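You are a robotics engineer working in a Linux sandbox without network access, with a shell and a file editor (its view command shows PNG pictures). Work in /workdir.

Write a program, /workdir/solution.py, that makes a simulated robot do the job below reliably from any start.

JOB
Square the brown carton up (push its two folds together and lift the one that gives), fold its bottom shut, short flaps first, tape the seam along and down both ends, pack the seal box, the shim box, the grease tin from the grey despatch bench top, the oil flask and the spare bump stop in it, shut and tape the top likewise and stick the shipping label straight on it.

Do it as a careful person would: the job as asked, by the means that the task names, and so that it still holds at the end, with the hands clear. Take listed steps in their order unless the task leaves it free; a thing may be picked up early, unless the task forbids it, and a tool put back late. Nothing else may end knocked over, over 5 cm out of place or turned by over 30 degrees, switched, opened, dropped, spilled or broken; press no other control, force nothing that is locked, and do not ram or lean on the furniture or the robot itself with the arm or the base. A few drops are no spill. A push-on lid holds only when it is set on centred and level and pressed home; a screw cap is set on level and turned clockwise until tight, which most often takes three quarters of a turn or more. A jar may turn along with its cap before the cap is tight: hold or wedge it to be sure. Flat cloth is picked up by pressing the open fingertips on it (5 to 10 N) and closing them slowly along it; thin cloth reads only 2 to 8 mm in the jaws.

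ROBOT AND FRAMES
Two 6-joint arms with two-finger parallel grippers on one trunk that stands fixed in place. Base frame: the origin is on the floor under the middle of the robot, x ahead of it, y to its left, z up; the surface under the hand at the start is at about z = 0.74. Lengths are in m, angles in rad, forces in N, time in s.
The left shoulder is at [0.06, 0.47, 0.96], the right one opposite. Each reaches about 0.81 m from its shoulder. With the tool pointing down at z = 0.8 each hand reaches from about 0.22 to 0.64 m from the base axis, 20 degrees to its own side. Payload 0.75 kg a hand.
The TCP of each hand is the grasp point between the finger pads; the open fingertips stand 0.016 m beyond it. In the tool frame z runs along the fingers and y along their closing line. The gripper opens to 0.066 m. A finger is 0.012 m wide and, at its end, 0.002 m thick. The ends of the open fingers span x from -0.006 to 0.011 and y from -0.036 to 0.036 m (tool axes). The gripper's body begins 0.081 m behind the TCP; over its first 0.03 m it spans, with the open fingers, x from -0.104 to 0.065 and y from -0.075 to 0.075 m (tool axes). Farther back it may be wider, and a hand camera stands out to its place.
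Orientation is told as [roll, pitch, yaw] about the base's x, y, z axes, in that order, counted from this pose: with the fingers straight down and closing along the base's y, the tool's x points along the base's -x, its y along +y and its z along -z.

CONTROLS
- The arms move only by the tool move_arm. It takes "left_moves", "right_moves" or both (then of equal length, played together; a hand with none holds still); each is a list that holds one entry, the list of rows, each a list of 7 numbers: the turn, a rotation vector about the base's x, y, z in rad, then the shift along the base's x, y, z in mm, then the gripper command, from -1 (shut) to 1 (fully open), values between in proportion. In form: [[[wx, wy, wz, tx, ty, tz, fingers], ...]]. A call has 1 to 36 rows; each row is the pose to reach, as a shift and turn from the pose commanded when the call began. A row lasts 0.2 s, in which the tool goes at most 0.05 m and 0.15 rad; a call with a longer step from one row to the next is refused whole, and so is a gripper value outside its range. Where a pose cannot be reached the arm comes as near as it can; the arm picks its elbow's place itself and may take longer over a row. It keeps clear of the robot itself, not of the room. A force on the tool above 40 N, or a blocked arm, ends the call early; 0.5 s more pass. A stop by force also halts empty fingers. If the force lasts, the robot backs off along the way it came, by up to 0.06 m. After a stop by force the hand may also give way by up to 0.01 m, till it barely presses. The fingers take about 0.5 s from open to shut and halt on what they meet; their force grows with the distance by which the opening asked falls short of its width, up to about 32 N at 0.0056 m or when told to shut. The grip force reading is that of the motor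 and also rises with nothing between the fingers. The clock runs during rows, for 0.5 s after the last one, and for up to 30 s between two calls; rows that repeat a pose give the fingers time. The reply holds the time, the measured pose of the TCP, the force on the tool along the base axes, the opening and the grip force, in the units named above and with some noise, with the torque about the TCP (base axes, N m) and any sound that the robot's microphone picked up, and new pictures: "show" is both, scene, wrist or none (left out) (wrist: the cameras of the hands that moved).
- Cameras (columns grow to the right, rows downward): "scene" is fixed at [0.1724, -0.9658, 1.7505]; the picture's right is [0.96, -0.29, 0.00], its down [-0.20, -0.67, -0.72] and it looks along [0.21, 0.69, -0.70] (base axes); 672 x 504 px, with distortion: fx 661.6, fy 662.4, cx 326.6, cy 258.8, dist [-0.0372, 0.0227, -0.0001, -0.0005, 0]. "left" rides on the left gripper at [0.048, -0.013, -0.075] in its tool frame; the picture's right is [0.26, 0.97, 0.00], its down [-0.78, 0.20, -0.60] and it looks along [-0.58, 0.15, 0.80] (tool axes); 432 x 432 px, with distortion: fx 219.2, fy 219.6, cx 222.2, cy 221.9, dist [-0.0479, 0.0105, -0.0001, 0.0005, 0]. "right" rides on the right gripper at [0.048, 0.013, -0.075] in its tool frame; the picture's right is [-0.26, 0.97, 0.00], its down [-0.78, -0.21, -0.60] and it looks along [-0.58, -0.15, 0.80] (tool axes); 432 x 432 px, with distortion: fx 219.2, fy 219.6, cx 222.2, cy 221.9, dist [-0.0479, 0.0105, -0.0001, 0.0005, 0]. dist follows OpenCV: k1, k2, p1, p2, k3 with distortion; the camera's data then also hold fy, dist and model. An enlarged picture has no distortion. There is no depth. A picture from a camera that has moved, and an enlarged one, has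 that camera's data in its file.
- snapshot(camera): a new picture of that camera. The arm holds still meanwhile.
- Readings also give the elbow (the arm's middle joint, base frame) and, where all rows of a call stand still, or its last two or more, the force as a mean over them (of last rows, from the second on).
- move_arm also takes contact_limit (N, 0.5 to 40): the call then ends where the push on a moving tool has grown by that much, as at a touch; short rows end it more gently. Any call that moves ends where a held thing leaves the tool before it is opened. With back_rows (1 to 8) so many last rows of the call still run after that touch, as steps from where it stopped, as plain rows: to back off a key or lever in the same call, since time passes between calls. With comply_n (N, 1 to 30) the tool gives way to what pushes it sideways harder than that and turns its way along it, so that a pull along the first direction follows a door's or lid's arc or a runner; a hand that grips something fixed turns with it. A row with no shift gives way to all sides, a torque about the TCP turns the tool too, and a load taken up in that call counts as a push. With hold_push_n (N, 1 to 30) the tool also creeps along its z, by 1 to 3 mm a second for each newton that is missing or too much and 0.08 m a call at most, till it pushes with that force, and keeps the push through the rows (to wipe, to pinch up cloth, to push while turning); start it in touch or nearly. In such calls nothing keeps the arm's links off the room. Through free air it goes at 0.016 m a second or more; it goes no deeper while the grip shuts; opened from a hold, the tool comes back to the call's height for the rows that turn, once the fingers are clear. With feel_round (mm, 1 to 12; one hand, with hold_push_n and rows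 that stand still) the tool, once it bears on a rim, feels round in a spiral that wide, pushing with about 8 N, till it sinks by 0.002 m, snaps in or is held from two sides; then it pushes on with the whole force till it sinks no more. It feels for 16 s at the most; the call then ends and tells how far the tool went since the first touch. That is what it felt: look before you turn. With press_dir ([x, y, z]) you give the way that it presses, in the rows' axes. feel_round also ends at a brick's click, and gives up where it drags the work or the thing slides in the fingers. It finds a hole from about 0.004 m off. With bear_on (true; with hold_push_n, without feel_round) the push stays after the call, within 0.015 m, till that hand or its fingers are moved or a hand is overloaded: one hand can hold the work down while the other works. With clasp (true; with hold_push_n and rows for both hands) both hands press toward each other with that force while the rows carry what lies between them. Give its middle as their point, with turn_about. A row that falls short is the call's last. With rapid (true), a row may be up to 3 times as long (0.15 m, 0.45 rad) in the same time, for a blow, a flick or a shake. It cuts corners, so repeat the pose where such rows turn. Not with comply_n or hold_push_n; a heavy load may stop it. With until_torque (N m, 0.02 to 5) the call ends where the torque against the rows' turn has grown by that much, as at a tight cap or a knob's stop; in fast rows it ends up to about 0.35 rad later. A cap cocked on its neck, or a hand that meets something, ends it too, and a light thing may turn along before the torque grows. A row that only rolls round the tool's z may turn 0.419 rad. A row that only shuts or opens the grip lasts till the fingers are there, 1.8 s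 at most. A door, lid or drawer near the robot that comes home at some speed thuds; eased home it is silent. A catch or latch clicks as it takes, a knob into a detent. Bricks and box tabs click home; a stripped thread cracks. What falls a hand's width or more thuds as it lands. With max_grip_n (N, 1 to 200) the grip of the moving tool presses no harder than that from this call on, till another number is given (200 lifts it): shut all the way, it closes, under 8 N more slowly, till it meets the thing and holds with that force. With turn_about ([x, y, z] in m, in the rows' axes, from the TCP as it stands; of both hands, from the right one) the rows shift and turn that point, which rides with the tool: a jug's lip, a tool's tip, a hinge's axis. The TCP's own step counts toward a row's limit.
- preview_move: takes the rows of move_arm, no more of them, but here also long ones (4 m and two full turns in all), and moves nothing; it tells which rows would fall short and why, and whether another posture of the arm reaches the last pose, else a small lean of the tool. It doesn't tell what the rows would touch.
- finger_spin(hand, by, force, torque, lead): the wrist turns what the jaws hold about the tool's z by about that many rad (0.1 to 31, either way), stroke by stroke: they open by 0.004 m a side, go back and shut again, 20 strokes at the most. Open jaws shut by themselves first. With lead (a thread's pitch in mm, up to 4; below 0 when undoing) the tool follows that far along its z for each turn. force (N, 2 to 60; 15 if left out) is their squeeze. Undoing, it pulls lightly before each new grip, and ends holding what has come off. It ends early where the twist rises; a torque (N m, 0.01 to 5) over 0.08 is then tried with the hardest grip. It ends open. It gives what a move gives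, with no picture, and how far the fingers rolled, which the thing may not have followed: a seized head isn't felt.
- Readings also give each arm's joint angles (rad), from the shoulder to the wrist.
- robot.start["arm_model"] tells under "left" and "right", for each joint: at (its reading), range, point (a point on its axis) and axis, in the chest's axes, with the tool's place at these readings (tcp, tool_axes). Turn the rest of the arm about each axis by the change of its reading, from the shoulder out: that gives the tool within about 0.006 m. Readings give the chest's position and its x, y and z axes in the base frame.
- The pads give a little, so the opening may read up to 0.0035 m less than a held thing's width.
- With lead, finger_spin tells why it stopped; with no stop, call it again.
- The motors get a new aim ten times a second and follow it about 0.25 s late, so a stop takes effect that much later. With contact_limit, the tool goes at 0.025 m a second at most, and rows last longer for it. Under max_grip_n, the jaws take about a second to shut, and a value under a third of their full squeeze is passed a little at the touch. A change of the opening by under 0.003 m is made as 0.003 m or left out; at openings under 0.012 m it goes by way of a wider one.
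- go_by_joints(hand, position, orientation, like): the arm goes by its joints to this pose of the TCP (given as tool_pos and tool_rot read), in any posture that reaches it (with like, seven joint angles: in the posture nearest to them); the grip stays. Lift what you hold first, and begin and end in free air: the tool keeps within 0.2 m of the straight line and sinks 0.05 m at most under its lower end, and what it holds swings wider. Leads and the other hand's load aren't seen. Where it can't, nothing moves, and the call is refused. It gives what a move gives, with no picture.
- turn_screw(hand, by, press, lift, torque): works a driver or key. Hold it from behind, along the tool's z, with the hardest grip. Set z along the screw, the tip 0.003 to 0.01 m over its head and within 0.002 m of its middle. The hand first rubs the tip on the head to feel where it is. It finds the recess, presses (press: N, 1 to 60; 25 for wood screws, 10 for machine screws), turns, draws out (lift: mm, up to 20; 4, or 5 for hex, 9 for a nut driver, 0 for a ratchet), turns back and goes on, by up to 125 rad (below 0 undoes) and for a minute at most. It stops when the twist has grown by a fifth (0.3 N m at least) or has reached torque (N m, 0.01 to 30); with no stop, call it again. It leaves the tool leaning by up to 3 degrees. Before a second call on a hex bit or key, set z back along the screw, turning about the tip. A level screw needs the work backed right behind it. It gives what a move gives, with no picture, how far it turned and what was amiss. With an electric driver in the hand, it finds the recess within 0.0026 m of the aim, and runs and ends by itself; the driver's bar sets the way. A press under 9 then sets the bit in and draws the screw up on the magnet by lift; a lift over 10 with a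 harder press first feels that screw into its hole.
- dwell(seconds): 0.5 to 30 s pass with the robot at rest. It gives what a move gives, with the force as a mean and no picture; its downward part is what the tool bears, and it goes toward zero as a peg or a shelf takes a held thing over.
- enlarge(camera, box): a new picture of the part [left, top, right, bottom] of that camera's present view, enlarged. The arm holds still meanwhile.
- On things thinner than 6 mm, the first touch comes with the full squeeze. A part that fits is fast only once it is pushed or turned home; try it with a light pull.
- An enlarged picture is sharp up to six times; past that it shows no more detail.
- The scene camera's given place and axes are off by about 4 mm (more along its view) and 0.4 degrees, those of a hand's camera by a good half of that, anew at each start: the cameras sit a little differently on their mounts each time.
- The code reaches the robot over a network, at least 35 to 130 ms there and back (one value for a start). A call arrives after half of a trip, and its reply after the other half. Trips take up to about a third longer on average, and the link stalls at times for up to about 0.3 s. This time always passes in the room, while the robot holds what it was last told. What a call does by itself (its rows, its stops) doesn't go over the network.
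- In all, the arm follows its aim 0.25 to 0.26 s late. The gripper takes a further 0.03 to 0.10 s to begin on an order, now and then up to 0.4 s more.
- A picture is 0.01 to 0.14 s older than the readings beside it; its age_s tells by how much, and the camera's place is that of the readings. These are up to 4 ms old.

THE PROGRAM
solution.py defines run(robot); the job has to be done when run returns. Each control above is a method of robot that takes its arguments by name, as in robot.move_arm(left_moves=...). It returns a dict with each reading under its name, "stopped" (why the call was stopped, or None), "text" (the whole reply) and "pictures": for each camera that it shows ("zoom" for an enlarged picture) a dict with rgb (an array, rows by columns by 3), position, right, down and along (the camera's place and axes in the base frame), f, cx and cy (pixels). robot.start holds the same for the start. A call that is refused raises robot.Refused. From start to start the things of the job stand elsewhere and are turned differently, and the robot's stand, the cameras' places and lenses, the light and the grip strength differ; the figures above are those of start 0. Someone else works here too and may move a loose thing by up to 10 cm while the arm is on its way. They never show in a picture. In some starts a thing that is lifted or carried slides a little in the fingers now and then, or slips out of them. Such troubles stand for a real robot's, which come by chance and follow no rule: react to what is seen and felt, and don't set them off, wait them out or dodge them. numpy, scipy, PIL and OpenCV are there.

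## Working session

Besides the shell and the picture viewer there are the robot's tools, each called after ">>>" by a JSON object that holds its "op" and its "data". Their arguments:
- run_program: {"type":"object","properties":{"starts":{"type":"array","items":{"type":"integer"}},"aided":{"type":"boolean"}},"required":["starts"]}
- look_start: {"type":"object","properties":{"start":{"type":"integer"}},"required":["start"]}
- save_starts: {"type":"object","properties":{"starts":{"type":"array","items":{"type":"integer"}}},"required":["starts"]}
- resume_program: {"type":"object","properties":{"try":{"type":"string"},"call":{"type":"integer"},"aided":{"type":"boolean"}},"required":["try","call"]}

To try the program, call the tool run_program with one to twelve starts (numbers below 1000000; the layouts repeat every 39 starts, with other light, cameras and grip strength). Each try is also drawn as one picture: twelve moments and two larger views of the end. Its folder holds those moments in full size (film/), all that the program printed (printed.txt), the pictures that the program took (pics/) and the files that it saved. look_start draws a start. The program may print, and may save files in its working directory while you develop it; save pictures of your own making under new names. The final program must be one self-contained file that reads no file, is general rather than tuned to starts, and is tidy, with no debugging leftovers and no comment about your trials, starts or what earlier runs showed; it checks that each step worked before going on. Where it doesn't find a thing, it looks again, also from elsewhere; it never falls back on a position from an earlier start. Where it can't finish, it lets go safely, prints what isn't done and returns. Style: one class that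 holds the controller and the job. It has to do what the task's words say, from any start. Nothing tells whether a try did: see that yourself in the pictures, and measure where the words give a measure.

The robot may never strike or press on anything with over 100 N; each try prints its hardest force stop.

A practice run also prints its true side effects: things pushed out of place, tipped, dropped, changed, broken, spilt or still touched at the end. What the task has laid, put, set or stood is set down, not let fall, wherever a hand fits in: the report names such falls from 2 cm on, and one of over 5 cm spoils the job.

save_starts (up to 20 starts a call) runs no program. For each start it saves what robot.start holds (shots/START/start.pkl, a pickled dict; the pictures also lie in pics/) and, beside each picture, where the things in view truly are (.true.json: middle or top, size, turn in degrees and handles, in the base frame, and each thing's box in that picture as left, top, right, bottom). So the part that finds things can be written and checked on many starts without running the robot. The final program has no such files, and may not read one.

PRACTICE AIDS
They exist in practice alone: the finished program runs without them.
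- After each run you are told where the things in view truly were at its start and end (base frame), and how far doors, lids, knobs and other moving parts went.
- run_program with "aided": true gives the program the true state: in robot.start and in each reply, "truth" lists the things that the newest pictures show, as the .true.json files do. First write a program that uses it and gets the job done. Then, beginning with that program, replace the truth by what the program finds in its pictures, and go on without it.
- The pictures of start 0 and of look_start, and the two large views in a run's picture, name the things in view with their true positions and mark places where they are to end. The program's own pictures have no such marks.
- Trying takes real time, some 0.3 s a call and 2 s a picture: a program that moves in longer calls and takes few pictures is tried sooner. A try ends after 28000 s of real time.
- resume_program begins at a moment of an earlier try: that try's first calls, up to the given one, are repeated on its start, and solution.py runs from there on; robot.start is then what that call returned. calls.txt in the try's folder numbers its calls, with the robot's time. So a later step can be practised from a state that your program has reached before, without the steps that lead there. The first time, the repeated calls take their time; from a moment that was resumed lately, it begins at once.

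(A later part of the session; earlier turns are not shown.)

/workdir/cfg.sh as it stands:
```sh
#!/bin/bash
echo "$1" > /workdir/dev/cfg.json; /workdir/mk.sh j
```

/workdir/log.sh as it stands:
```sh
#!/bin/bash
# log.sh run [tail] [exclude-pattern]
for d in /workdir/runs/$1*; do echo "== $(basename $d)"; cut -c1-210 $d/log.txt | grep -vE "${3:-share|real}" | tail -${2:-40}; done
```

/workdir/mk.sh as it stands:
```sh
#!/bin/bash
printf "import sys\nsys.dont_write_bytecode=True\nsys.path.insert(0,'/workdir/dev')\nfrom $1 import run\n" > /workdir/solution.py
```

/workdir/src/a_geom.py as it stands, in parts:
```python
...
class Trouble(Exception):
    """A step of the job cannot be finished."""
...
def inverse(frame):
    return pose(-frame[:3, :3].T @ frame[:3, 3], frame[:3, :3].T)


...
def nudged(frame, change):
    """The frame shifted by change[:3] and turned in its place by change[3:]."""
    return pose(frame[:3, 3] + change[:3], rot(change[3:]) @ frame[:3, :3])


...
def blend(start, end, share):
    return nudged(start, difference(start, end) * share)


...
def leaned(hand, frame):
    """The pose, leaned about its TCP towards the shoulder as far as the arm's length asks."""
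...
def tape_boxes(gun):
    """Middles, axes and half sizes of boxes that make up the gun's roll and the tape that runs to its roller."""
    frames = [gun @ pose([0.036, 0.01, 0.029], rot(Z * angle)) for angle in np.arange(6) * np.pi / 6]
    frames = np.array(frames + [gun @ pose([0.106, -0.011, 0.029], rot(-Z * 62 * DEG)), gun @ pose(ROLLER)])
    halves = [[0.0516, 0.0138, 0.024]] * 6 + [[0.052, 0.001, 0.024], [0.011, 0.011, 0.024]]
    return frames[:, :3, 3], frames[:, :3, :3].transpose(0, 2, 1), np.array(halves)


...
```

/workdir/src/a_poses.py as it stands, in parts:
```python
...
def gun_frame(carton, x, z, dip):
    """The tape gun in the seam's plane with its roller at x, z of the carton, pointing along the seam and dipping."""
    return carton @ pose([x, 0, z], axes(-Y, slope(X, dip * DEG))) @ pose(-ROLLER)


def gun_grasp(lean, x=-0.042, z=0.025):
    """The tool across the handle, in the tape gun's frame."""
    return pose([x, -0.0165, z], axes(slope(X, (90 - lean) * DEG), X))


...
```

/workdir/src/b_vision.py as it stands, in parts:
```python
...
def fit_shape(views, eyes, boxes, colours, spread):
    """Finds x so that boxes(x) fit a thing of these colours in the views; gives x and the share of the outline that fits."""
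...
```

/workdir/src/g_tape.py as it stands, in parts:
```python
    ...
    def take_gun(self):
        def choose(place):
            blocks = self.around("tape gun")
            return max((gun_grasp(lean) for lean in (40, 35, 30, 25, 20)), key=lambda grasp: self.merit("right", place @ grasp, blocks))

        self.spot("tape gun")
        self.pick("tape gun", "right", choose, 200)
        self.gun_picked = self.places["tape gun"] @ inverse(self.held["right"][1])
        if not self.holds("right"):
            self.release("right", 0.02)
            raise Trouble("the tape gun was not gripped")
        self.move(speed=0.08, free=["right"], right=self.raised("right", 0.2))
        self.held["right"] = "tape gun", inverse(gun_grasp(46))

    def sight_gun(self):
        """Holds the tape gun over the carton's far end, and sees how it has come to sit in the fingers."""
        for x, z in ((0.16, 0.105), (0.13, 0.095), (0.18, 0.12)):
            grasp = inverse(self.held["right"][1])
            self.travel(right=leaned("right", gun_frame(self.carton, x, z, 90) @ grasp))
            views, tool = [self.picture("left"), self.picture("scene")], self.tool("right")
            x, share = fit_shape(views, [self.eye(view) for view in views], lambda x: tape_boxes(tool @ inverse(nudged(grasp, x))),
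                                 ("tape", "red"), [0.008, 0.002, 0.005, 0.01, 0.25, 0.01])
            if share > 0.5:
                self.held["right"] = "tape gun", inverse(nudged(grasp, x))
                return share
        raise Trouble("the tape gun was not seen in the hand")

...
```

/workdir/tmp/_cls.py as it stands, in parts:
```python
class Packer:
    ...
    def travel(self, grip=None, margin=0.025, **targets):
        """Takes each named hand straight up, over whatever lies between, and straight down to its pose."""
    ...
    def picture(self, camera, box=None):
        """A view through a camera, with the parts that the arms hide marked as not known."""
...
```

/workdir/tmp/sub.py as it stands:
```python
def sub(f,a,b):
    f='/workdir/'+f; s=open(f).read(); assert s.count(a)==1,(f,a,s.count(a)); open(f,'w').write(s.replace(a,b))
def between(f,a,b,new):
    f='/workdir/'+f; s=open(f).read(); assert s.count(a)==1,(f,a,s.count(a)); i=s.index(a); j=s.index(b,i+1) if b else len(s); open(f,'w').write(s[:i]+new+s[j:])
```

View /workdir/tmp/m1.png

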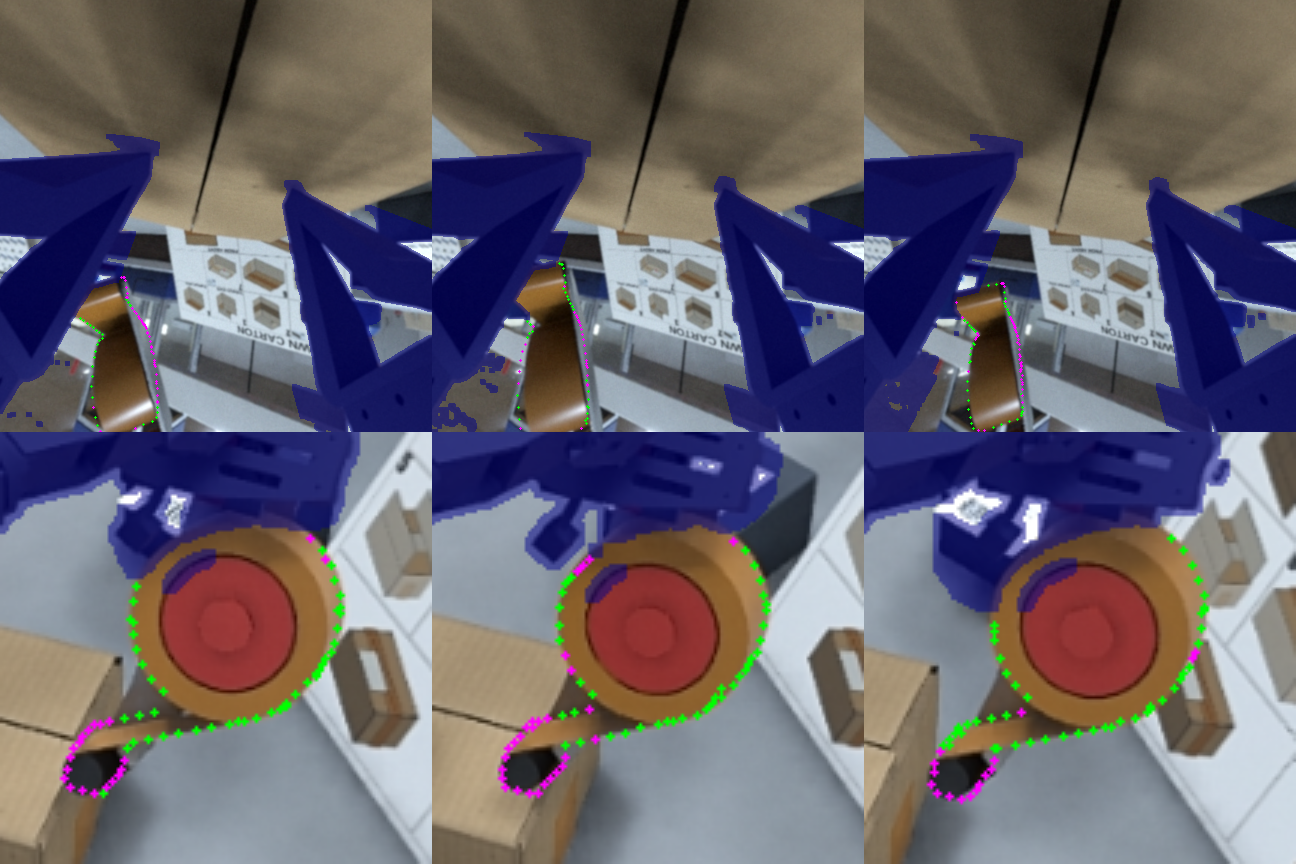

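```bash
cd /workdir; cat src/f_carton.py
```

```text
    # ------------------------------------------------------------ squaring the carton

    def left_fold(self):
        return self.carton @ inverse(lying(np.eye(4), self.corner))

    def drag_way(self):
        """The flat carton's way to the place for squaring: turning early or late, as keeps it clear of things."""
        middle = pose([(LENGTH + WIDTH) / 2, 0, 0])
        start = self.left_fold() @ middle
        change = difference(start, self.fold_place @ middle)
        ways = [[nudged(start, change * np.repeat([share**early, share ** (1 / early)], 3)) @ inverse(middle)
                 for share in np.linspace(0, 1, 9)] for early in (1, 2, 0.5)]

        def crowding(way):
            points = np.concatenate([carton_points(lying(fold, 0), 0) for fold in way])
            return sum(np.maximum(0.015 - block_gap(self.blocks[name], points), 0).sum() for name in ("tape gun", "label", "board"))

        return min(ways, key=crowding)

    def press_along(self, grip=1, **paths):
        """Presses the fingertips on a thing and draws it along their paths, leading on by as much as the soft arms trail."""
        press = {"hold_push_n": 3}
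        self.travel(grip={hand: grip for hand in paths}, **{hand: shifted(path[0], 0.04 * Z) for hand, path in paths.items()})
        self.move(speed=0.05, free=paths, **{hand: shifted(path[0], 0.006 * Z) for hand, path in paths.items()})
        self.move(speed=0.015, rest=10, options=press, **{hand: path[0] for hand, path in paths.items()})
        first = {hand: self.offset(hand) for hand in paths}
        self.move(speed=0.06, spin=0.3, options=press, **{hand: path[1:] for hand, path in paths.items()})
        self.move(speed=0.04, options=press, **{hand: [shifted(path[-1], (first[hand] - self.offset(hand)) * [1, 1, 0]), path[-1]]
                                                for hand, path in paths.items()})
        self.move(free=paths, **{hand: self.raised(hand, 0.06) for hand in paths})

    def drag(self):
        """Slides the flat carton to the place for squaring, with both hands if the left one reaches it."""
        for allowed in (0.015, 0.015, 0.02, 0.035):
            if np.abs(difference(self.left_fold(), self.fold_place) * [1, 1, 0, 0, 0, 0.2]).max() < allowed:
                return
            way, spots = self.drag_way(), {"left": 0.07, "right": 0.33}
            if room("left", [shifted(on_blank("left", fold, 0.07), z * Z) for fold in way for z in (0.04, 0)]) < 0.1:
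                spots = {"right": 0.21}
                self.withdraw("left")
            self.press_along(**{hand: [on_blank(hand, fold, x) for fold in way] for hand, x in spots.items()})
            self.note_carton(lying(way[-1], self.corner), self.corner, self.flaps)
            self.locate(corner=0.02, flaps=0.01)
        raise Trouble("the flat carton could not be slid to its place")

    def open_blank(self, extra):
        """Pushes the two folds together and lifts the right one, until the walls stay a little open."""
        fold = self.left_fold()

        def folds(degrees, stop, push, lift):
            dip = np.interp(degrees, [30, 70], [73, 51]) * DEG
            return dict(left=at_left_fold(fold, stop, lift - 0.004, dip), right=at_right_fold(fold, degrees * DEG, push, lift))

        self.travel(grip={"left": 1, "right": 1}, **folds(0, -0.012, -0.012, 0.06))
        self.move(free=SIDE, **folds(0, -0.012, -0.012, 0.012))
        self.settle(*SIDE)
        self.move(speed=0.015, **folds(0, -0.012, -0.012, 0.0015))
        self.move(speed=0.03, **folds(0, 0.01, 0.012 + extra, 0.0015))
        flat = self.span()
        for degrees, push in ((6, 0.018), (12, 0.022), (20, 0.022), (30, 0.022)):
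            self.move(speed=0.05, **folds(degrees, 0.009, push + extra, 0))
        opened = self.span() < flat - 0.008
        for degrees, push in ((45, 0.012), (60, 0.008), (75, 0.008)) if opened else ():
            self.move(speed=0.05, **folds(degrees, 0.008, push, 0))
        end = 25 * opened
        self.move(speed=0.07, **folds(end, 0.002, 0, 0.002))
        self.move(speed=0.1, free=SIDE, **folds(end, -0.02, -0.04, 0.03))
        self.note_carton(lying(fold, (2 + 16 * opened) * DEG), (2 + 16 * opened) * DEG, self.flaps)
        self.locate(corner=0.2, flaps=0.02)

    def overbend(self):
        """Pushes the walls over, well past square, so that they spring back to about square."""
        fold, rest, dip = self.left_fold(), self.corner / DEG, 51 * DEG

        def arc(start, end):
            return [hooked(fold, degrees * DEG, np.interp(degrees, [70, 95, 137], [0.006, 0.004, 0]),
                           np.interp(degrees, [30, 70, 88], [0.003, 0, -0.012])) for degrees in np.linspace(start, end, 8)[1:]]

        self.travel(grip={"left": 1, "right": 1}, left=at_left_fold(fold, -0.02, 0.04, dip), right=hooked(fold, self.corner, -0.02, 0.05))
        self.move(free=SIDE, left=at_left_fold(fold, -0.012, 0.008, dip), right=hooked(fold, self.corner, -0.02))
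        self.move(speed=0.015, left=[at_left_fold(fold, x, 0, dip) for x in (-0.008, 0.002)],
                  right=[hooked(fold, self.corner, push) for push in (-0.01, 0.004)])
        self.move(speed=0.08, right=arc(rest, 92))
        self.move(free=["left"], left=[at_left_fold(fold, x, z, dip) for x, z in ((-0.02, 0.008), (-0.07, 0.08), (-0.14, 0.18))])
        self.move(speed=0.06, right=arc(92, 137))
        self.call("dwell", seconds=10)
        self.move(speed=0.08, right=[hooked(fold, degrees * DEG, 0, np.interp(degrees, [90, 137], [0.012, -0.004]))
                                     for degrees in np.linspace(130, 90, 7)])
        self.move(free=["right"], right=hooked(fold, 90 * DEG, -0.05, 0.07))
        self.note_carton(lying(fold, 80 * DEG), 80 * DEG, self.flaps)
        self.locate(corner=0.25, flaps=0.02)

    def square(self):
        for extra in (0, 0.002, 0.005, 0.008, 0.01):
            if self.corner < 10 * DEG:
                self.drag()
                self.open_blank(extra)
            if 10 * DEG <= self.corner < 68 * DEG:
                self.overbend()
            if self.corner >= 68 * DEG:
                return
        raise Trouble("the carton does not stay square")

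    # ------------------------------------------------------------ carrying the carton between both hands

    def clasping(self, hand, way, spot):
        """The hand's roll and tilts along the carton's way that keep it best within reach and clear of things."""
        tilts, best = np.linspace(-28, 28, 17) * DEG, (np.inf,)
        blocks = [block for name, block in self.blocks.items() if name != "carton"]
        for roll in (1, -1):
            costs, paths, before = np.zeros(len(tilts)), [[] for _ in tilts], None
            for k, frame in enumerate(way):
                gap = 0.025 if k in (0, len(way) - 1) else 0.0
                joints, margins = map(np.array, zip(*[joints_for(hand, at_end_wall(hand, frame, spot, tilt, gap, roll)) for tilt in tilts]))
                middles, radii = map(np.array, zip(*[arm_balls(hand, angles) for angles in joints]))
                clear = np.min([block_gap(block, middles) - radii for block in blocks], axis=(0, 2))
                own = block_gap(carton_block(frame, np.pi / 2, self.flaps), middles + gap * SIDE[hand] * frame[:3, 0]) - radii
                steps = np.zeros((len(tilts), len(tilts))) if before is None else ((joints[:, None] - before) ** 2).sum(axis=2)
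                steps = steps**2 + costs + 20 * (tilts[:, None] - tilts) ** 2
                costs = steps.min(axis=1) + 100 * np.maximum(0.3 - margins, 0) ** 2 + 2e4 * np.maximum(0.025 - clear, 0) ** 2
                costs += 0.05 * tilts**4
                costs += 5e4 * np.maximum(0.006 - own[radii > 0.015].reshape(len(tilts), -1).min(axis=1), 0) ** 2
                paths, before = [paths[j] + [tilt] for j, tilt in zip(steps.argmin(axis=1), tilts)], joints
            best = min(best, (costs.min(), roll, paths[costs.argmin()]))
        return best[1:]

    def carry(self, way, spot):
        """Takes the carton along the way, clasped at three points of its end walls: by the open right and the shut left hand."""
        grips = {hand: self.clasping(hand, way, spot) for hand in SIDE}
        skew, clasp = 1 / np.tan(self.corner), dict(hold_push_n=7, clasp=True)

        def hands(part, gap=0.0):
            return {hand: np.array([at_end_wall(hand, frame, spot + skew * spot[1] * X, tilt, gap + 0.002 + 0.033 * abs(skew), roll)
                                    for frame, tilt in zip(way, tilts)])[part] for hand, (roll, tilts) in grips.items()}

        def check():
            if abs(self.span() - LENGTH - 0.015) > 0.025:
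                raise Trouble("the carton is not between the hands")

        self.travel(grip={"left": -1, "right": 1}, **hands(0, 0.022))
        self.move(free=SIDE, **hands(0, 0.008))
        self.move(speed=0.02, rest=0, **hands(0))
        self.move(rest=15, options=clasp, **hands(0))
        check()
        self.move(speed=0.1, spin=0.5, rest=0, options=clasp, **hands(slice(1, -1)))
        self.move(speed=0.02, options=clasp, **hands(-1))
        check()
        self.move(speed=0.06, free=SIDE, **hands(-1, 0.03))

    def stand_up(self):
        """Stands the squared carton on its top flaps."""
        way, spot = standing_up(self.carton)
        self.carry(way, spot)
        self.note_carton(way[-1], (self.corner + np.pi / 2) / 2, self.flaps)
        self.locate(corner=0.15)

    def tow(self, way):
        """Draws the open carton over the bench by one of its long flaps."""
        angle = self.flaps[0]
        self.travel(grip={"left": 1, "right": 1}, **{hand: round_flap(hand, way[0], angle, 0.065) for hand in SIDE})
        self.move(speed=0.08, free=SIDE, **{hand: round_flap(hand, way[0], angle) for hand in SIDE})
        self.move(grip={"left": -1, "right": -1}, rest=6, options={"max_grip_n": 12})
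        self.move(speed=0.06, spin=0.3, **{hand: [round_flap(hand, frame, angle) for frame in way[1:]] for hand in SIDE})
        self.move(grip={"left": 0, "right": 0}, rest=3)
        self.move(free=SIDE, **{hand: self.back_off(hand, 0.065) for hand in SIDE})

    def shift(self, place, within=0.015):
        """Slides the standing carton to a place on the bench, unless it is near enough."""
        for _ in range(3):
            place = shifted(place, (self.carton[2, 3] - place[2, 3]) * Z)
            if np.abs(difference(self.carton, place) * [1, 1, 0, 0, 0, 0.15]).max() < within:
                return
            way = [blend(self.carton, place, share) for share in np.linspace(0, 1, 7)]
            if self.flaps[0] > 1:
                self.press_along(**{hand: [on_lid(hand, frame) for frame in way] for hand in SIDE})
            else:
                self.tow(way)
            self.note_carton(place, self.corner, self.flaps)
            self.locate()
        raise Trouble("the carton could not be set at its place")

    def turn_over(self):
        """Turns the carton from its open flaps onto its taped bottom."""
        self.carry(*turning_over(self.carton, shifted(self.pack_place, -0.015 * X)))
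        self.note_carton(self.pack_place, np.pi / 2, np.r_[OPEN, SHUT])
        self.locate(corner=0.03, flaps=0.1)
        self.withdraw("right")

    # ------------------------------------------------------------ folding the flaps

    def spread_long_flaps(self):
        """Bends both long flaps a little outward, since they bar the short ones if they lean in at all."""
        begin = np.clip(max(self.flaps[0], self.flaps[2]) / DEG + 24, 20, 45)

        def hands(*stations):
            return {hand: np.squeeze([inside_long_flap(hand, self.carton, *station) for station in stations]) for hand in SIDE}

        self.travel(grip={"left": -1, "right": -1}, **hands((begin, 0.05)))
        self.move(speed=0.08, free=SIDE, **hands((begin, 0)))
        self.move(speed=0.05, rest=12, **hands((0, 0), (-32, 0)))
        self.move(speed=0.08, free=SIDE, **hands((12, 0), (12, 0.05)))
        self.flaps[[0, 2]] = -12 * DEG
        self.locate(flaps=[0.1, 0.04, 0.1, 0.04])

    def fold_short_flaps(self):
        """Holds both short flaps far down in the carton for a while, so that they spring back to about level."""
        if max(self.flaps[0], self.flaps[2]) > -6 * DEG:
            self.spread_long_flaps()
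        begin = min(self.flaps[1], self.flaps[3], 60 * DEG) / DEG

        def hands(angles, press=0.0):
            return {hand: [on_short_flap(hand, self.carton, degrees, press) for degrees in angles] for hand in SIDE}

        self.travel(grip={"left": -1, "right": -1}, **{hand: path[0] for hand, path in hands([begin], -0.025).items()})
        self.move(free=SIDE, **hands([begin], -0.012))
        self.move(speed=0.04, **hands(np.linspace(begin, begin + 28, 4)))
        if (self.offset("right") - self.offset("left")) @ self.carton[:3, 0] > 0.036:
            self.flaps[[0, 2]] = 0
            raise Trouble("the short flaps do not give")
        self.move(speed=0.06, **hands(np.linspace(begin + 28, 162, 14)))
        self.call("dwell", seconds=12)
        self.move(speed=0.08, **hands(np.linspace(150, 70, 7)))
        self.move(free=SIDE, **{hand: self.raised(hand, 0.08) for hand in SIDE})
        self.flaps[[1, 3]] = 87 * DEG
        self.locate(flaps=[0.05, 0.02, 0.05, 0.02])

    def fold_long_flaps(self):
        """Folds both long flaps down and leaves the left hand holding them."""
        carton, begin = self.carton, min(self.flaps[0], self.flaps[2]) / DEG

        def hands(angles, press):
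            return {hand: [on_long_flap(hand, carton, degrees, press) for degrees in angles] for hand in SIDE}

        self.travel(grip={"left": 1, "right": -1}, **{hand: path[0] for hand, path in hands([begin], -0.025).items()})
        self.move(free=SIDE, **hands([begin], -0.012))
        self.move(speed=0.03, **hands(np.linspace(begin, max(begin, 45), 5), 0.004))
        self.move(speed=0.035, **hands(np.linspace(max(begin, 45), 90, 6), 0.004))
        self.move(speed=0.03, left=on_long_flap("left", carton, 90, 0.012))
        self.move(free=["right"], right=[self.back_off("right", 0.04), shifted(self.back_off("right", 0.1), 0.03 * Z)])
        self.flaps[[0, 2]] = 45 * DEG
        if (self.tool("left") - on_long_flap("left", carton, 90))[2, 3] > 0.012:
            raise Trouble("the long flaps do not lie flat")
        self.note_carton(carton, self.corner, np.r_[SHUT, self.flaps[4:]])
```

```bash
cd /workdir; cat src/e_bench.py
```

```text
    # ------------------------------------------------------------ the bench and the places for the work

    def survey(self):
        """Finds the carton, the bench's edges, the leaflet's board and everything else."""
        views = self.overview()
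        self.calibrate(views)
        maps, grid, _ = self.above(views, ["card", "grey", "light"], TABLE, (0.12, -0.6), (0.85, 0.6), 0.004)
        top, step = np.maximum(maps["card"], maps["grey"]), [1, 1, 1, -1, -1, -1]
        self.near_edge = grid[np.convolve(top[:70, 25:200].mean(axis=1), step, "valid").argmax() + 3, 0, 0]
        self.left_edge = grid[0, np.convolve(top[50:120, 190:].mean(axis=0), step, "valid").argmin() + 193, 1]
        foot = match({name: maps[name][90:, :225] for name in maps}, grid[90:, :225], BOARD, np.arange(-15, 16, 2) * DEG)[1]
        self.blocks["board"] = board(foot, 0.215)
        for name in THINGS:
            if self.find_near(name, views, pose([0.45, -0.6 if name == "tape gun" else 0.1, TABLE]), 0.35) is None:
                self.spot(name)
        del self.blocks["unseen"]

    def sweep(self, poses, points):
        """Balls that cover these hand poses and carton points, and the arms' least margin."""
        middles, radii, least = [np.reshape(points, (-1, 3))], [np.full(np.size(points) // 3, 0.005)], np.inf
        for hand, frame in poses:
            joints, margin = joints_for(hand, frame)
            balls = arm_balls(hand, joints)
            middles, radii, least = middles + [balls[0]], radii + [balls[1]], min(least, margin)
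        return np.concatenate(middles), np.concatenate(radii), least

    def best_place(self, places, needs, fixed=("label", "tape gun", "board", "stand")):
        """The first of the places where the work has room and is within reach, else the one that comes nearest to it."""
        best = -np.inf, None, None
        for place in places:
            middles, radii, margin = self.sweep(*needs(place))
            gap = min((block_gap(self.blocks[name], middles) - radii).min() for name in fixed)
            merit = min(gap, margin / 7, 0.02)
            if merit > best[0] + 0.001:
                best = merit, place, (middles, radii)
            if merit >= 0.02:
                break
        return best[1:]

    def places_near(self, x, y, degrees, height, turns):
        """Frames on the bench about a wanted one, nearest first."""
        steps = product((0, 0.02, 0.04, -0.02), np.arange(-0.18, 0.07, 0.02), turns)
        steps = sorted(steps, key=lambda step: np.linalg.norm(np.array(step) * [1.3, 1, 0.003]))
        return [standing(x + dx, y + dy, (degrees + turn) * DEG, height) for dx, dy, turn in steps]

    def plan(self):
        """Chooses the places for squaring, taping and packing, and notes what part of the bench they take."""

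        def clasps(frames, spot, tilt, roll=1):
            return [(hand, at_end_wall(hand, frame, spot, tilt * DEG, 0.03, roll)) for frame in frames for hand in SIDE]

        def squaring(fold):
            poses = [("left", at_left_fold(fold, -0.02, 0, 51 * DEG)), ("right", at_right_fold(fold, 0, -0.015)),
                     ("right", hooked(fold, 20 * DEG, -0.02)), ("right", hooked(fold, 137 * DEG))]
            way, spot = standing_up(lying(fold, np.pi / 2))
            points = [carton_points(lying(fold, corner), corner) for corner in np.array([2, 135]) * DEG]
            return poses + clasps(way[::2], spot, 0, -1) + clasps(way[-1:], spot, 20, -1), points

        def taping(low):
            poses, held = [], gun_grasp(52)
            for carton in (low, shifted(low, FLAP[0] * Z - CARD * Z)):
                poses += [(hand, round_flap(hand, carton)) for hand in SIDE]
                poses += [(hand, on(hand, carton, degrees)) for hand in SIDE
                          for on, degrees in ((on_short_flap, 0), (on_short_flap, 150), (on_long_flap, 0), (on_long_flap, 55), (on_long_flap, 90))]
                poses += [("left", beside_seam(carton, 0)), ("right", gun_frame(carton, 0.14, 0, 90) @ held)]
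                poses += [("right", gun_frame(carton, x, z, dip) @ held) for x, z, dip in ((0.14, 0.1, 90), (-0.15, 0, 35), (-0.16, 0, 56))]
            gun = [apply(gun_frame(low, x, 0, dip), GUN_BALLS[:, :3] + [0.02, 0.04, 0]) for x, dip in ((0.14, 90), (-0.16, 56))]
            return poses, np.concatenate([carton_points(low, flaps=np.r_[OPEN, SHUT]), *gun])

        def packing(carton):
            poses = [("left", frame) for name in SLOTS for frame in into_slot(carton, name)[3::4]]
            way, spot = turning_over(carton, carton)
            poses += clasps(way[-1:], spot, -25, -1) + clasps(way[7:8], spot, 0, -1)
            return poses, carton_points(carton, flaps=np.r_[OPEN, SHUT])

        edge = self.near_edge
        self.fold_place, first = self.best_place(self.places_near(max(0.37, edge + 0.11), 0.04, -90, 0, (0, 8, -8, 16, -16)), squaring)
        self.work_place, second = self.best_place(self.places_near(max(0.35, edge + 0.12), -0.1, -38, ON_END, (0, 8, -8, -16)), taping)
        self.pack_place, third = self.best_place(self.places_near(max(0.35, edge + 0.13), -0.05, -75, ON_END, (0, 6, -8, -16)), packing)
        stood = standing_up(lying(self.fold_place, np.pi / 2))[0][-1]
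        points = [carton_points(lying(fold, 0.03), 0.03) for fold in self.drag_way()]
        points += [carton_points(blend(*ends, share)) for ends in ((stood, self.work_place), (self.pack_place, self.work_place))
                   for share in (0, 0.3, 0.6)]
        middles, radii = (np.concatenate(parts) for parts in zip(first, second, third, self.sweep([], points)[:2]))
        low = middles[:, 2] - radii < TABLE + 0.05
        self.taken = middles[low, :2], radii[low]

    def spare_room(self, name, place):
        """How far an item at this place is from the part of the bench that the work takes."""
        middles, radii = self.taken
        frame, half = thing_block(name, place)
        return (block_gap((frame, half), np.c_[middles, np.full(len(radii), frame[2, 3])]) - radii).min()

    # ------------------------------------------------------------ items

    def merit(self, hand, frame, blocks):
        """How well a hand can get to a pose among blocks: its least gap or joint margin, in m, up to 12 mm."""
        joints, margin = self.posture(hand, frame)
        if margin < 0.05:
            return -1
        middles, radii = arm_balls(hand, joints_for(hand, frame)[0])
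        gap = min((block_gap(block, middles) - radii).min() for block in blocks)
        over = min(self.posture(hand, way, joints)[1] for way in (frame @ pose(-0.04 * Z), leaned(hand, shifted(frame, 0.06 * Z))))
        return min(gap, (margin - 0.05) / 24, over / 5, 0.012) if over > 0 else -1

    def around(self, name, **instead):
        """The blocks round a thing; the hands' fingertips may come down to the bench and to flat card."""
        blocks = {**self.blocks, **instead}
        return [(shifted(frame, -0.01 * Z), half) if other == "bench" or other == "carton" and min(half) < 0.01 else (frame, half)
                for other, (frame, half) in blocks.items() if other != name]

    def grasps(self, name, hand, place, leans, blocks):
        """Usable tool poses round an item at this place, the most fitting first."""
        length, width, height, _ = THINGS[name]
        middle = np.array([-0.008 * (name == "oil flask"), 0, height / 2])
        home = bearing(place[:3, 3] - shoulder(hand)) - bearing(place[:, 0])
        turns = home + np.arange(0, 360, 20) * DEG if length == width else np.array([0, np.pi])
        found = []
        for lean, tilt, turn in product(leans, (0, 12, -12) if length != width else [0], turns):
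            grasp = pose(middle, rot(Z * turn) @ hand_axes(lean, tilt)) @ pose(-FINGERTIP)
            merit = self.merit(hand, place @ grasp, blocks)
            if merit > -0.002:
                found.append((merit - 2e-4 * (abs(lean - leans[0]) + abs(tilt)) - 1e-3 * abs(wrap(turn - home)), grasp))
        return [grasp for _, grasp in sorted(found, key=lambda entry: -entry[0])]

    def packing_grasps(self, name, place, offsets=(0, 10, -10, 20, -20)):
        """Grasps by which an item can be set level into the carton when that stands ready for packing."""
        blocks = self.around(name, carton=carton_block(self.pack_place, np.pi / 2, np.r_[OPEN, SHUT]))
        return self.grasps(name, "left", place, SLOTS[name][1] + np.array(offsets), blocks)

    def unmoved(self, name, hand):
        """Whether the hand's camera shows a thing about where it was; if not, it is looked for."""
        place = self.places[name]
        if self.find_near(name, [self.picture(hand)], place, 0.02, 10) is None:
            self.spot(name)
            return False
        return np.abs(difference(place, self.places[name]) * [1, 1, 0, 0, 0, 0.07]).max() < 0.009

    def pick(self, name, hand, choose, force):
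        """Grips a thing by the grasp that choose gives for its place, with looks on the way down."""
        for _ in range(5):
            grasp = choose(self.places[name])
            self.travel(grip={hand: 1}, **{hand: leaned(hand, self.places[name] @ grasp @ pose(-0.09 * Z))})
            if self.unmoved(name, hand):
                self.move(free=[hand], **{hand: self.places[name] @ grasp @ pose(-0.04 * Z)})
                self.settle(hand)
                if self.unmoved(name, hand):
                    break
        else:
            raise Trouble(f"the {name} is not where it was seen")
        self.move(speed=0.05, **{hand: [self.places[name] @ grasp @ pose(-back * Z) for back in (0.035, 0)]})
        if self.offset(hand)[2] > 0.008:
            raise Trouble(f"a finger came down on the {name}")
        self.move(grip={hand: -1}, rest=7, options={"max_grip_n": force})
        self.held[hand] = name, inverse(self.tool(hand)) @ self.places[name]
        del self.blocks[name]

    def holds(self, hand):
        """Whether the jaws stand at the width of what they should hold."""
        name = self.held[hand][0]
        return -0.011 < self.opening(hand) - (0.022 if name == "tape gun" else 2 * THINGS[name][1]) < 0.005

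    def take_item(self, name, hand, choose):
        """Picks an item up, after a look at how it sits between the fingers."""
        self.pick(name, hand, choose, 10)
        meant = self.held[hand][1]
        place = self.find_near(name, [self.picture(hand)], self.places[name], 0.02, 20)
        self.blocks.pop(name, None)
        if place is not None:
            self.held[hand] = name, inverse(self.tool(hand)) @ place
        if not self.holds(hand) or np.linalg.norm((self.held[hand][1] - meant)[:3, 3]) > 0.015:
            self.release(hand)
            raise Trouble(f"the {name} was not gripped properly")
        self.move(speed=0.1, free=[hand], **{hand: self.raised(hand, 0.07)})

    def release(self, hand, gap=0.008):
        """Opens the jaws a little, and notes where the thing now stands."""
        name, frame = self.held.pop(hand)
        place = self.tool(hand) @ frame
        self.places[name] = standing(*place[:2, 3], bearing(place[:, 0]), 0)
        self.blocks[name] = thing_block(name, self.places[name])
        self.move(grip={hand: min(1.0, (self.opening(hand) + gap + 0.002) / 0.033 - 1)}, rest=3)

    def set_down(self, hand, place):
        """Sets what the hand holds down on the bench."""
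        name, frame = self.held[hand]
        target = shifted(place @ inverse(frame), 0.001 * Z)
        self.travel(**{hand: leaned(hand, shifted(target, 0.07 * Z))})
        self.move(free=[hand], **{hand: shifted(target, 0.02 * Z)})
        self.move(speed=0.02, **{hand: target})
        if not self.holds(hand):
            raise Trouble(f"the {name} slipped out")
        self.release(hand, 0.016)
        self.move(free=[hand], speed=0.1, **{hand: [self.back_off(hand, 0.04), leaned(hand, shifted(self.back_off(hand, 0.04), 0.05 * Z))]})

    def ready(self, name, place):
        return self.spare_room(name, place) > 0.015 and len(self.packing_grasps(name, place)) > 0

    def parking(self, name, hand, grasp, final=True):
        """A free place for an item held by this grasp: out of the work's way if final, else just nearer to the left arm."""
        size, blocks = THINGS[name][0], self.around(name)
        spots = level_grid((max(self.near_edge, 0.2) + size + 0.01, -0.2), (0.66, self.left_edge - size - 0.005), 0.02, TABLE).reshape(-1, 3)
        others = [block for other, block in self.blocks.items() if other not in (name, "bench")]
        free = np.min([block_gap(block, spots + 0.01 * Z) for block in others], axis=0) - size
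        away = (np.linalg.norm(spots[:, None, :2] - self.taken[0], axis=2) - self.taken[1]).min(axis=1) - size
        far = np.linalg.norm((spots - shoulder("left"))[:, :2], axis=1)
        now = np.linalg.norm((self.places[name][:3, 3] - shoulder("left"))[:2])
        usable = (free > 0.012) & (away > 0.005 if final else far < now - 0.06)
        worth = np.minimum(free, 0.035) + final * np.minimum(away, 0.04) - (0.1 if final else 1) * np.abs(far - 0.35)
        for k in sorted(np.nonzero(usable)[0], key=lambda k: -worth[k])[:60]:
            home = bearing(spots[k] - shoulder(hand)) - bearing(-grasp[:, 0])
            for turn in (0, 0.7, -0.7, 1.5, -1.5, 2.3, -2.3):
                place = standing(*spots[k, :2], home + turn, 0)
                if self.merit(hand, place @ grasp, blocks) > 0.006 and (not final or self.ready(name, place)):
                    return place
        return None

    def park(self, name):
        """Moves an item out of the work's way, or at least towards the left arm."""
        self.spot(name)
        if self.ready(name, self.places[name]):
            return
        lean = SLOTS[name][1]
        for final, (hand, leans) in product((True, False), (("left", [max(lean, 0), 10, 25, 40, 50, -20]), ("right", [45, 30, 15, 0]))):
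            for grasp in self.grasps(name, hand, self.places[name], leans, self.around(name))[:4]:
                place = self.parking(name, hand, grasp, final)
                if place is not None:
                    self.withdraw(OTHER[hand])
                    self.take_item(name, hand, lambda seen: self.checked(name, hand, seen, grasp))
                    return self.set_down(hand, place)
        self.draw_out(name)

    def draw_out(self, name):
        """Draws an item that is hemmed in or too far off a little way over the bench, by a fingertip on its top."""
        place, balls = self.places[name], np.array(thing_balls(name))
        others = [block for other, block in self.blocks.items() if other not in (name, "bench")]

        def worth(step):
            middles = apply(place, balls[:, :3]) + np.array([0.2, 0.5, 1])[:, None, None] * step
            gaps = np.min([block_gap(block, middles) - balls[:, 3] for block in others], axis=(0, 2))
            inside = min(middles[-1, :, 0].min() - self.near_edge, self.left_edge - middles[-1, :, 1].max()) - 0.035
            return np.minimum(gaps, 0.03).sum() + 10 * min(inside, 0) - 0.2 * np.linalg.norm(middles[-1].mean(axis=0) - shoulder("left"))

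        step = max((0.05 * heading(angle) for angle in np.arange(0, 360, 15) * DEG), key=worth)
        top = apply(place, (THINGS[name][2] + 0.001) * Z)
        for hand, dip, aside in product(SIDE, (80, 65, 50), (0, 0.6, -0.6)):
            touch = tip_pose(top, slope(heading(bearing(top - shoulder(hand)) + aside), dip * DEG), -Z)
            if min(self.merit(hand, frame, self.around(name)) for frame in (touch, shifted(touch, step))) > 0:
                self.withdraw(OTHER[hand])
                self.press_along(grip=-1, **{hand: [touch, shifted(touch, step)]})
                self.places[name] = shifted(place, step)
                self.spot(name)
                return
        raise Trouble(f"there is no way to move the {name} aside")

    def checked(self, name, hand, place, grasp):
        if self.merit(hand, place @ grasp, self.around(name)) < -0.006:
            raise Trouble(f"the {name} cannot be gripped as planned")
        return grasp

    def clear_bench(self):
        """Moves aside the items that are in the work's way or that could not be packed from where they are."""
        for _ in range(4):
            names = [name for name in SLOTS if not self.ready(name, self.places[name])]
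            for name in sorted(names, key=lambda name: -self.places[name][1, 3]):
                with suppress(Trouble):
                    self.attempt(self.park, name, tries=1)
        for name in SLOTS:
            if self.spare_room(name, self.places[name]) < 0:
                raise Trouble(f"the {name} is still in the way")
```

```bash
cd /workdir; cat > tmp/e1.py <<'EOF'
import sys; sys.path.insert(0,'tmp')
from sub import *
sub('src/g_tape.py','self.held["right"] = "tape gun", inverse(gun_grasp(46))','self.held["right"] = "tape gun", blend(self.held["right"][1], inverse(gun_grasp(52)), 0.5)')
between('src/g_tape.py','        for x, z in ((0.16, 0.105)','        raise Trouble("the tape gun was not seen','''        for station in ((0.16, 0.105), (0.13, 0.095), (0.18, 0.12)):
            grasp = inverse(self.held["right"][1])
            self.travel(right=leaned("right", gun_frame(self.carton, *station, 90) @ grasp))
            views, tool = [self.picture("left"), self.picture("scene")], self.tool("right")
            x, share = fit_shape(views, [self.eye(view) for view in views], lambda x: tape_boxes(tool @ inverse(nudged(grasp, x))),
                                 ("tape", "red"), [0.008, 0.002, 0.005, 0.01, 0.25, 0.01])
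            if share > 0.3:
                self.held["right"] = "tape gun", inverse(nudged(grasp, x))
                return share
''')
EOF
python3 tmp/e1.py; ./cfg.sh '{"resume":["078_start0","gun2"],"fatal":true,"film":["stick_label","take_label"],"verbose":["label"],"r":0.2,"rolls":1}'
```

```text
(no output)
```

>>> {"op": "resume_program", "data": {"try": "078_start0", "call": 584, "aided": true}}

```text
start 0: the program ran to its end; ended at 962 s after 10 calls; force stops 0; side effects: w carton back top is still touched; w carton front top is still touched; w gun is still touched; picture: runs/079_start0/film.png
truly, at the start (base frame, m): brown carton middle [0.384, -0.157, 0.742], turned -57.0 degrees; seal box middle [0.587, 0.26, 0.756], turned -176.0 degrees; brown carton inside top [0.346, -0.181, 0.828], turned -57.0 degrees; shim box middle [0.296, 0.164, 0.751], turned -44.0 degrees; grease tin middle [0.374, 0.075, 0.753], turned -70.0 degrees; oil flask middle [0.383, 0.272, 0.755], turned -150.0 degrees; spare bump stop middle [0.506, 0.104, 0.76], turned -136.0 degrees; shipping label middle [0.638, 0.106, 0.815], turned -61.0 degrees; brown carton left wall middle [0.365, -0.128, 0.749], turned to 2.0 degrees (shut 90.0, open 0.0); brown carton left bottom flap middle [0.289, -0.176, 0.749], turned to 0.0 degrees (shut 90.0, open 0.0); brown carton front bottom flap middle [0.305, -0.208, 0.742], turned to 0.0 degrees (shut 90.0, open 0.0); brown carton left top flap middle [0.44, -0.079, 0.749], turned to 0.0 degrees (shut 90.0, open 0.0); brown carton front top flap middle [0.463, -0.107, 0.742], turned to 0.0 degrees (shut 90.0, open 0.0); brown carton back wall middle [0.475, -0.3, 0.752], turned to 178.0 degrees (shut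 90.0, open 0.0); brown carton back bottom flap middle [0.396, -0.351, 0.752], turned to 0.0 degrees (shut 90.0, open 0.0); brown carton back top flap middle [0.554, -0.25, 0.752], turned to 0.0 degrees (shut 90.0, open 0.0)
truly, at the end (base frame, m): shipping label middle [0.638, 0.106, 0.815], turned -61.0 degrees; brown carton front top flap middle [0.386, -0.039, 0.843], turned to 90.3 degrees (shut 90.0, open 0.0); brown carton left top flap middle [0.3, -0.027, 0.839], turned to 90.0 degrees (shut 90.0, open 0.0); brown carton back top flap middle [0.338, -0.112, 0.843], turned to 90.3 degrees (shut 90.0, open 0.0); red tape gun middle [0.482, -0.156, 0.996], turned 163.0 degrees; brown carton right top flap middle [0.424, -0.124, 0.839], turned to 90.0 degrees (shut 90.0, open 0.0); brown carton back wall middle [0.312, -0.146, 0.792], turned to 91.9 degrees (shut 90.0, open 0.0); brown carton right bottom flap middle [0.424, -0.124, 0.745], turned to 89.7 degrees (shut 90.0, open 0.0); brown carton right wall middle [0.459, -0.149, 0.792], turned to 88.1 degrees (shut 90.0, open 0.0); leaflet middle [0.764, -0.194, 0.873], turned -85.0 degrees; label feeder middle [0.661, 0.119, 0.777], turned -61.0 degrees
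truly, parts that move: brown carton left wall turns from 90 (shut) to 0 (open) degrees: 2 at the start, 2 to 88.1 on the way, 88.1 at the end; brown carton left bottom flap turns from 90 (shut) to 0 (open) degrees: 0 at the start, 0 to 89.8 on the way, 89.7 at the end; brown carton front bottom flap turns from 90 (shut) to 0 (open) degrees: 0 at the start, 0 to 90 on the way, 90 at the end; brown carton left top flap turns from 90 (shut) to 0 (open) degrees: 0 at the start, 0 to 90 on the way, 90 at the end; brown carton front top flap turns from 90 (shut) to 0 (open) degrees: 0 at the start, -9.6 to 90.3 on the way, 90.3 at the end; brown carton back wall turns from 90 (shut) to 0 (open) degrees: 178 at the start, 91.9 to 178 on the way, 91.9 at the end; brown carton back bottom flap turns from 90 (shut) to 0 (open) degrees: 0 at the start, 0 to 0 on the way, 0 at the end; brown carton back top flap turns from 90 (shut) to 0 (open) degrees: 0 at the start, -4 to 90.3 on the way, 90.3 at the end
```

```bash
cd /workdir; ./log.sh 079 40
```

```text
== 079_start0
[588 950] sight 0.39 [ 3.7 -0.  -1.7  0.1 16.1  0.1] err (array([ 5.,  3., -3.]), array([ 4.,  0., -1.]))
[589 952] CK sight2 589
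[591 956]   roll [ 0.154  0.    90.     0.     0.   ] -> [154.  -1.   3.] o0.0218
[592 959] text heard: rip
[592 959]   roll [ 0.136  0.    90.    -5.     0.   ] -> [123.   1.  -2.] o0.0226
[593 961] text heard: snap, rip
[593 961]   roll [ 0.136  0.045 90.    -5.5    0.   ] -> [118.   2.  41.] o0.0230
[594 962] text heard: rip
[594 962]   roll [ 0.136  0.062 90.    -5.5    0.   ] -> [83.  8. 68.] o0.0218
[594 962] RECOVER the right arm cannot reach [ 0.41 -0.11  1.02] ['run_tape', 'tape_far_end', 'roll', 'move', 'solve']
[594 962] L [ 0.353 -0.058  0.859] e[18.  3. 24.] F[-1  8 21] o0.0659 R [ 0.476 -0.153  1.038] e[-1.  2.  2.] F[-1  0 -6] o0.0218
```

```bash
cd /workdir; ./log.sh 067 200 | grep -E "roll|heard|sight" | cut -c1-150 | head -50
```

```text
[264 461] sight 0.72 [ 1.   0.1  4.2 -0.7  0.5 -0.5] err (array([ 6.,  2., -1.]), array([ 1., -1., -4.]))
[265 462] CK sight1 265
[267 466]   roll [ 0.154  0.    90.     0.     0.   ] -> [154.  -0.  -1.] o0.0218
[268 469]   roll [ 0.136  0.    90.    -5.     0.   ] -> [128.   1.  -0.] o0.0222
[269 471] text heard: rip
[269 471]   roll [ 0.136  0.045 90.    -5.5    0.   ] -> [122.   2.  45.] o0.0226
[270 473] text heard: rip
[270 473]   roll [ 0.136  0.062 90.    -5.5    0.   ] -> [82.  9. 69.] o0.0218
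[271 476] text heard: rip, rip
[271 476]   roll [ 0.04   0.066 80.    -1.    -9.   ] -> [37.  2. 67.] o0.0218
[275 492] text heard: rip, rip, rip, rip
[275 492]   roll [-0.1    0.066 35.    -1.    -8.   ] -> [-106.   -1.   58.] o0.0222
[276 494] text heard: rip
[276 494]   roll [-0.12   0.066 35.    -1.    -7.   ] -> [-143.   -5.   41.] o0.0218
[277 496] text heard: rip
[277 496]   roll [-0.14   0.036 35.     7.     0.   ] -> [-118.    2.   37.] o0.0230
[278 498] text heard: rip
[278 498]   roll [-0.14  0.   35.    7.    0.  ] -> [-118.    2.    4.] o0.0230
[279 500]   roll [-0.14  0.   56.    4.    0.  ] -> [-122.    2.    7.] o0.0230
[280 504] text heard: snap
[280 504]   roll [-0.17  0.12 56.    0.    0.  ] -> [-172.    0.  121.] o0.0218
```

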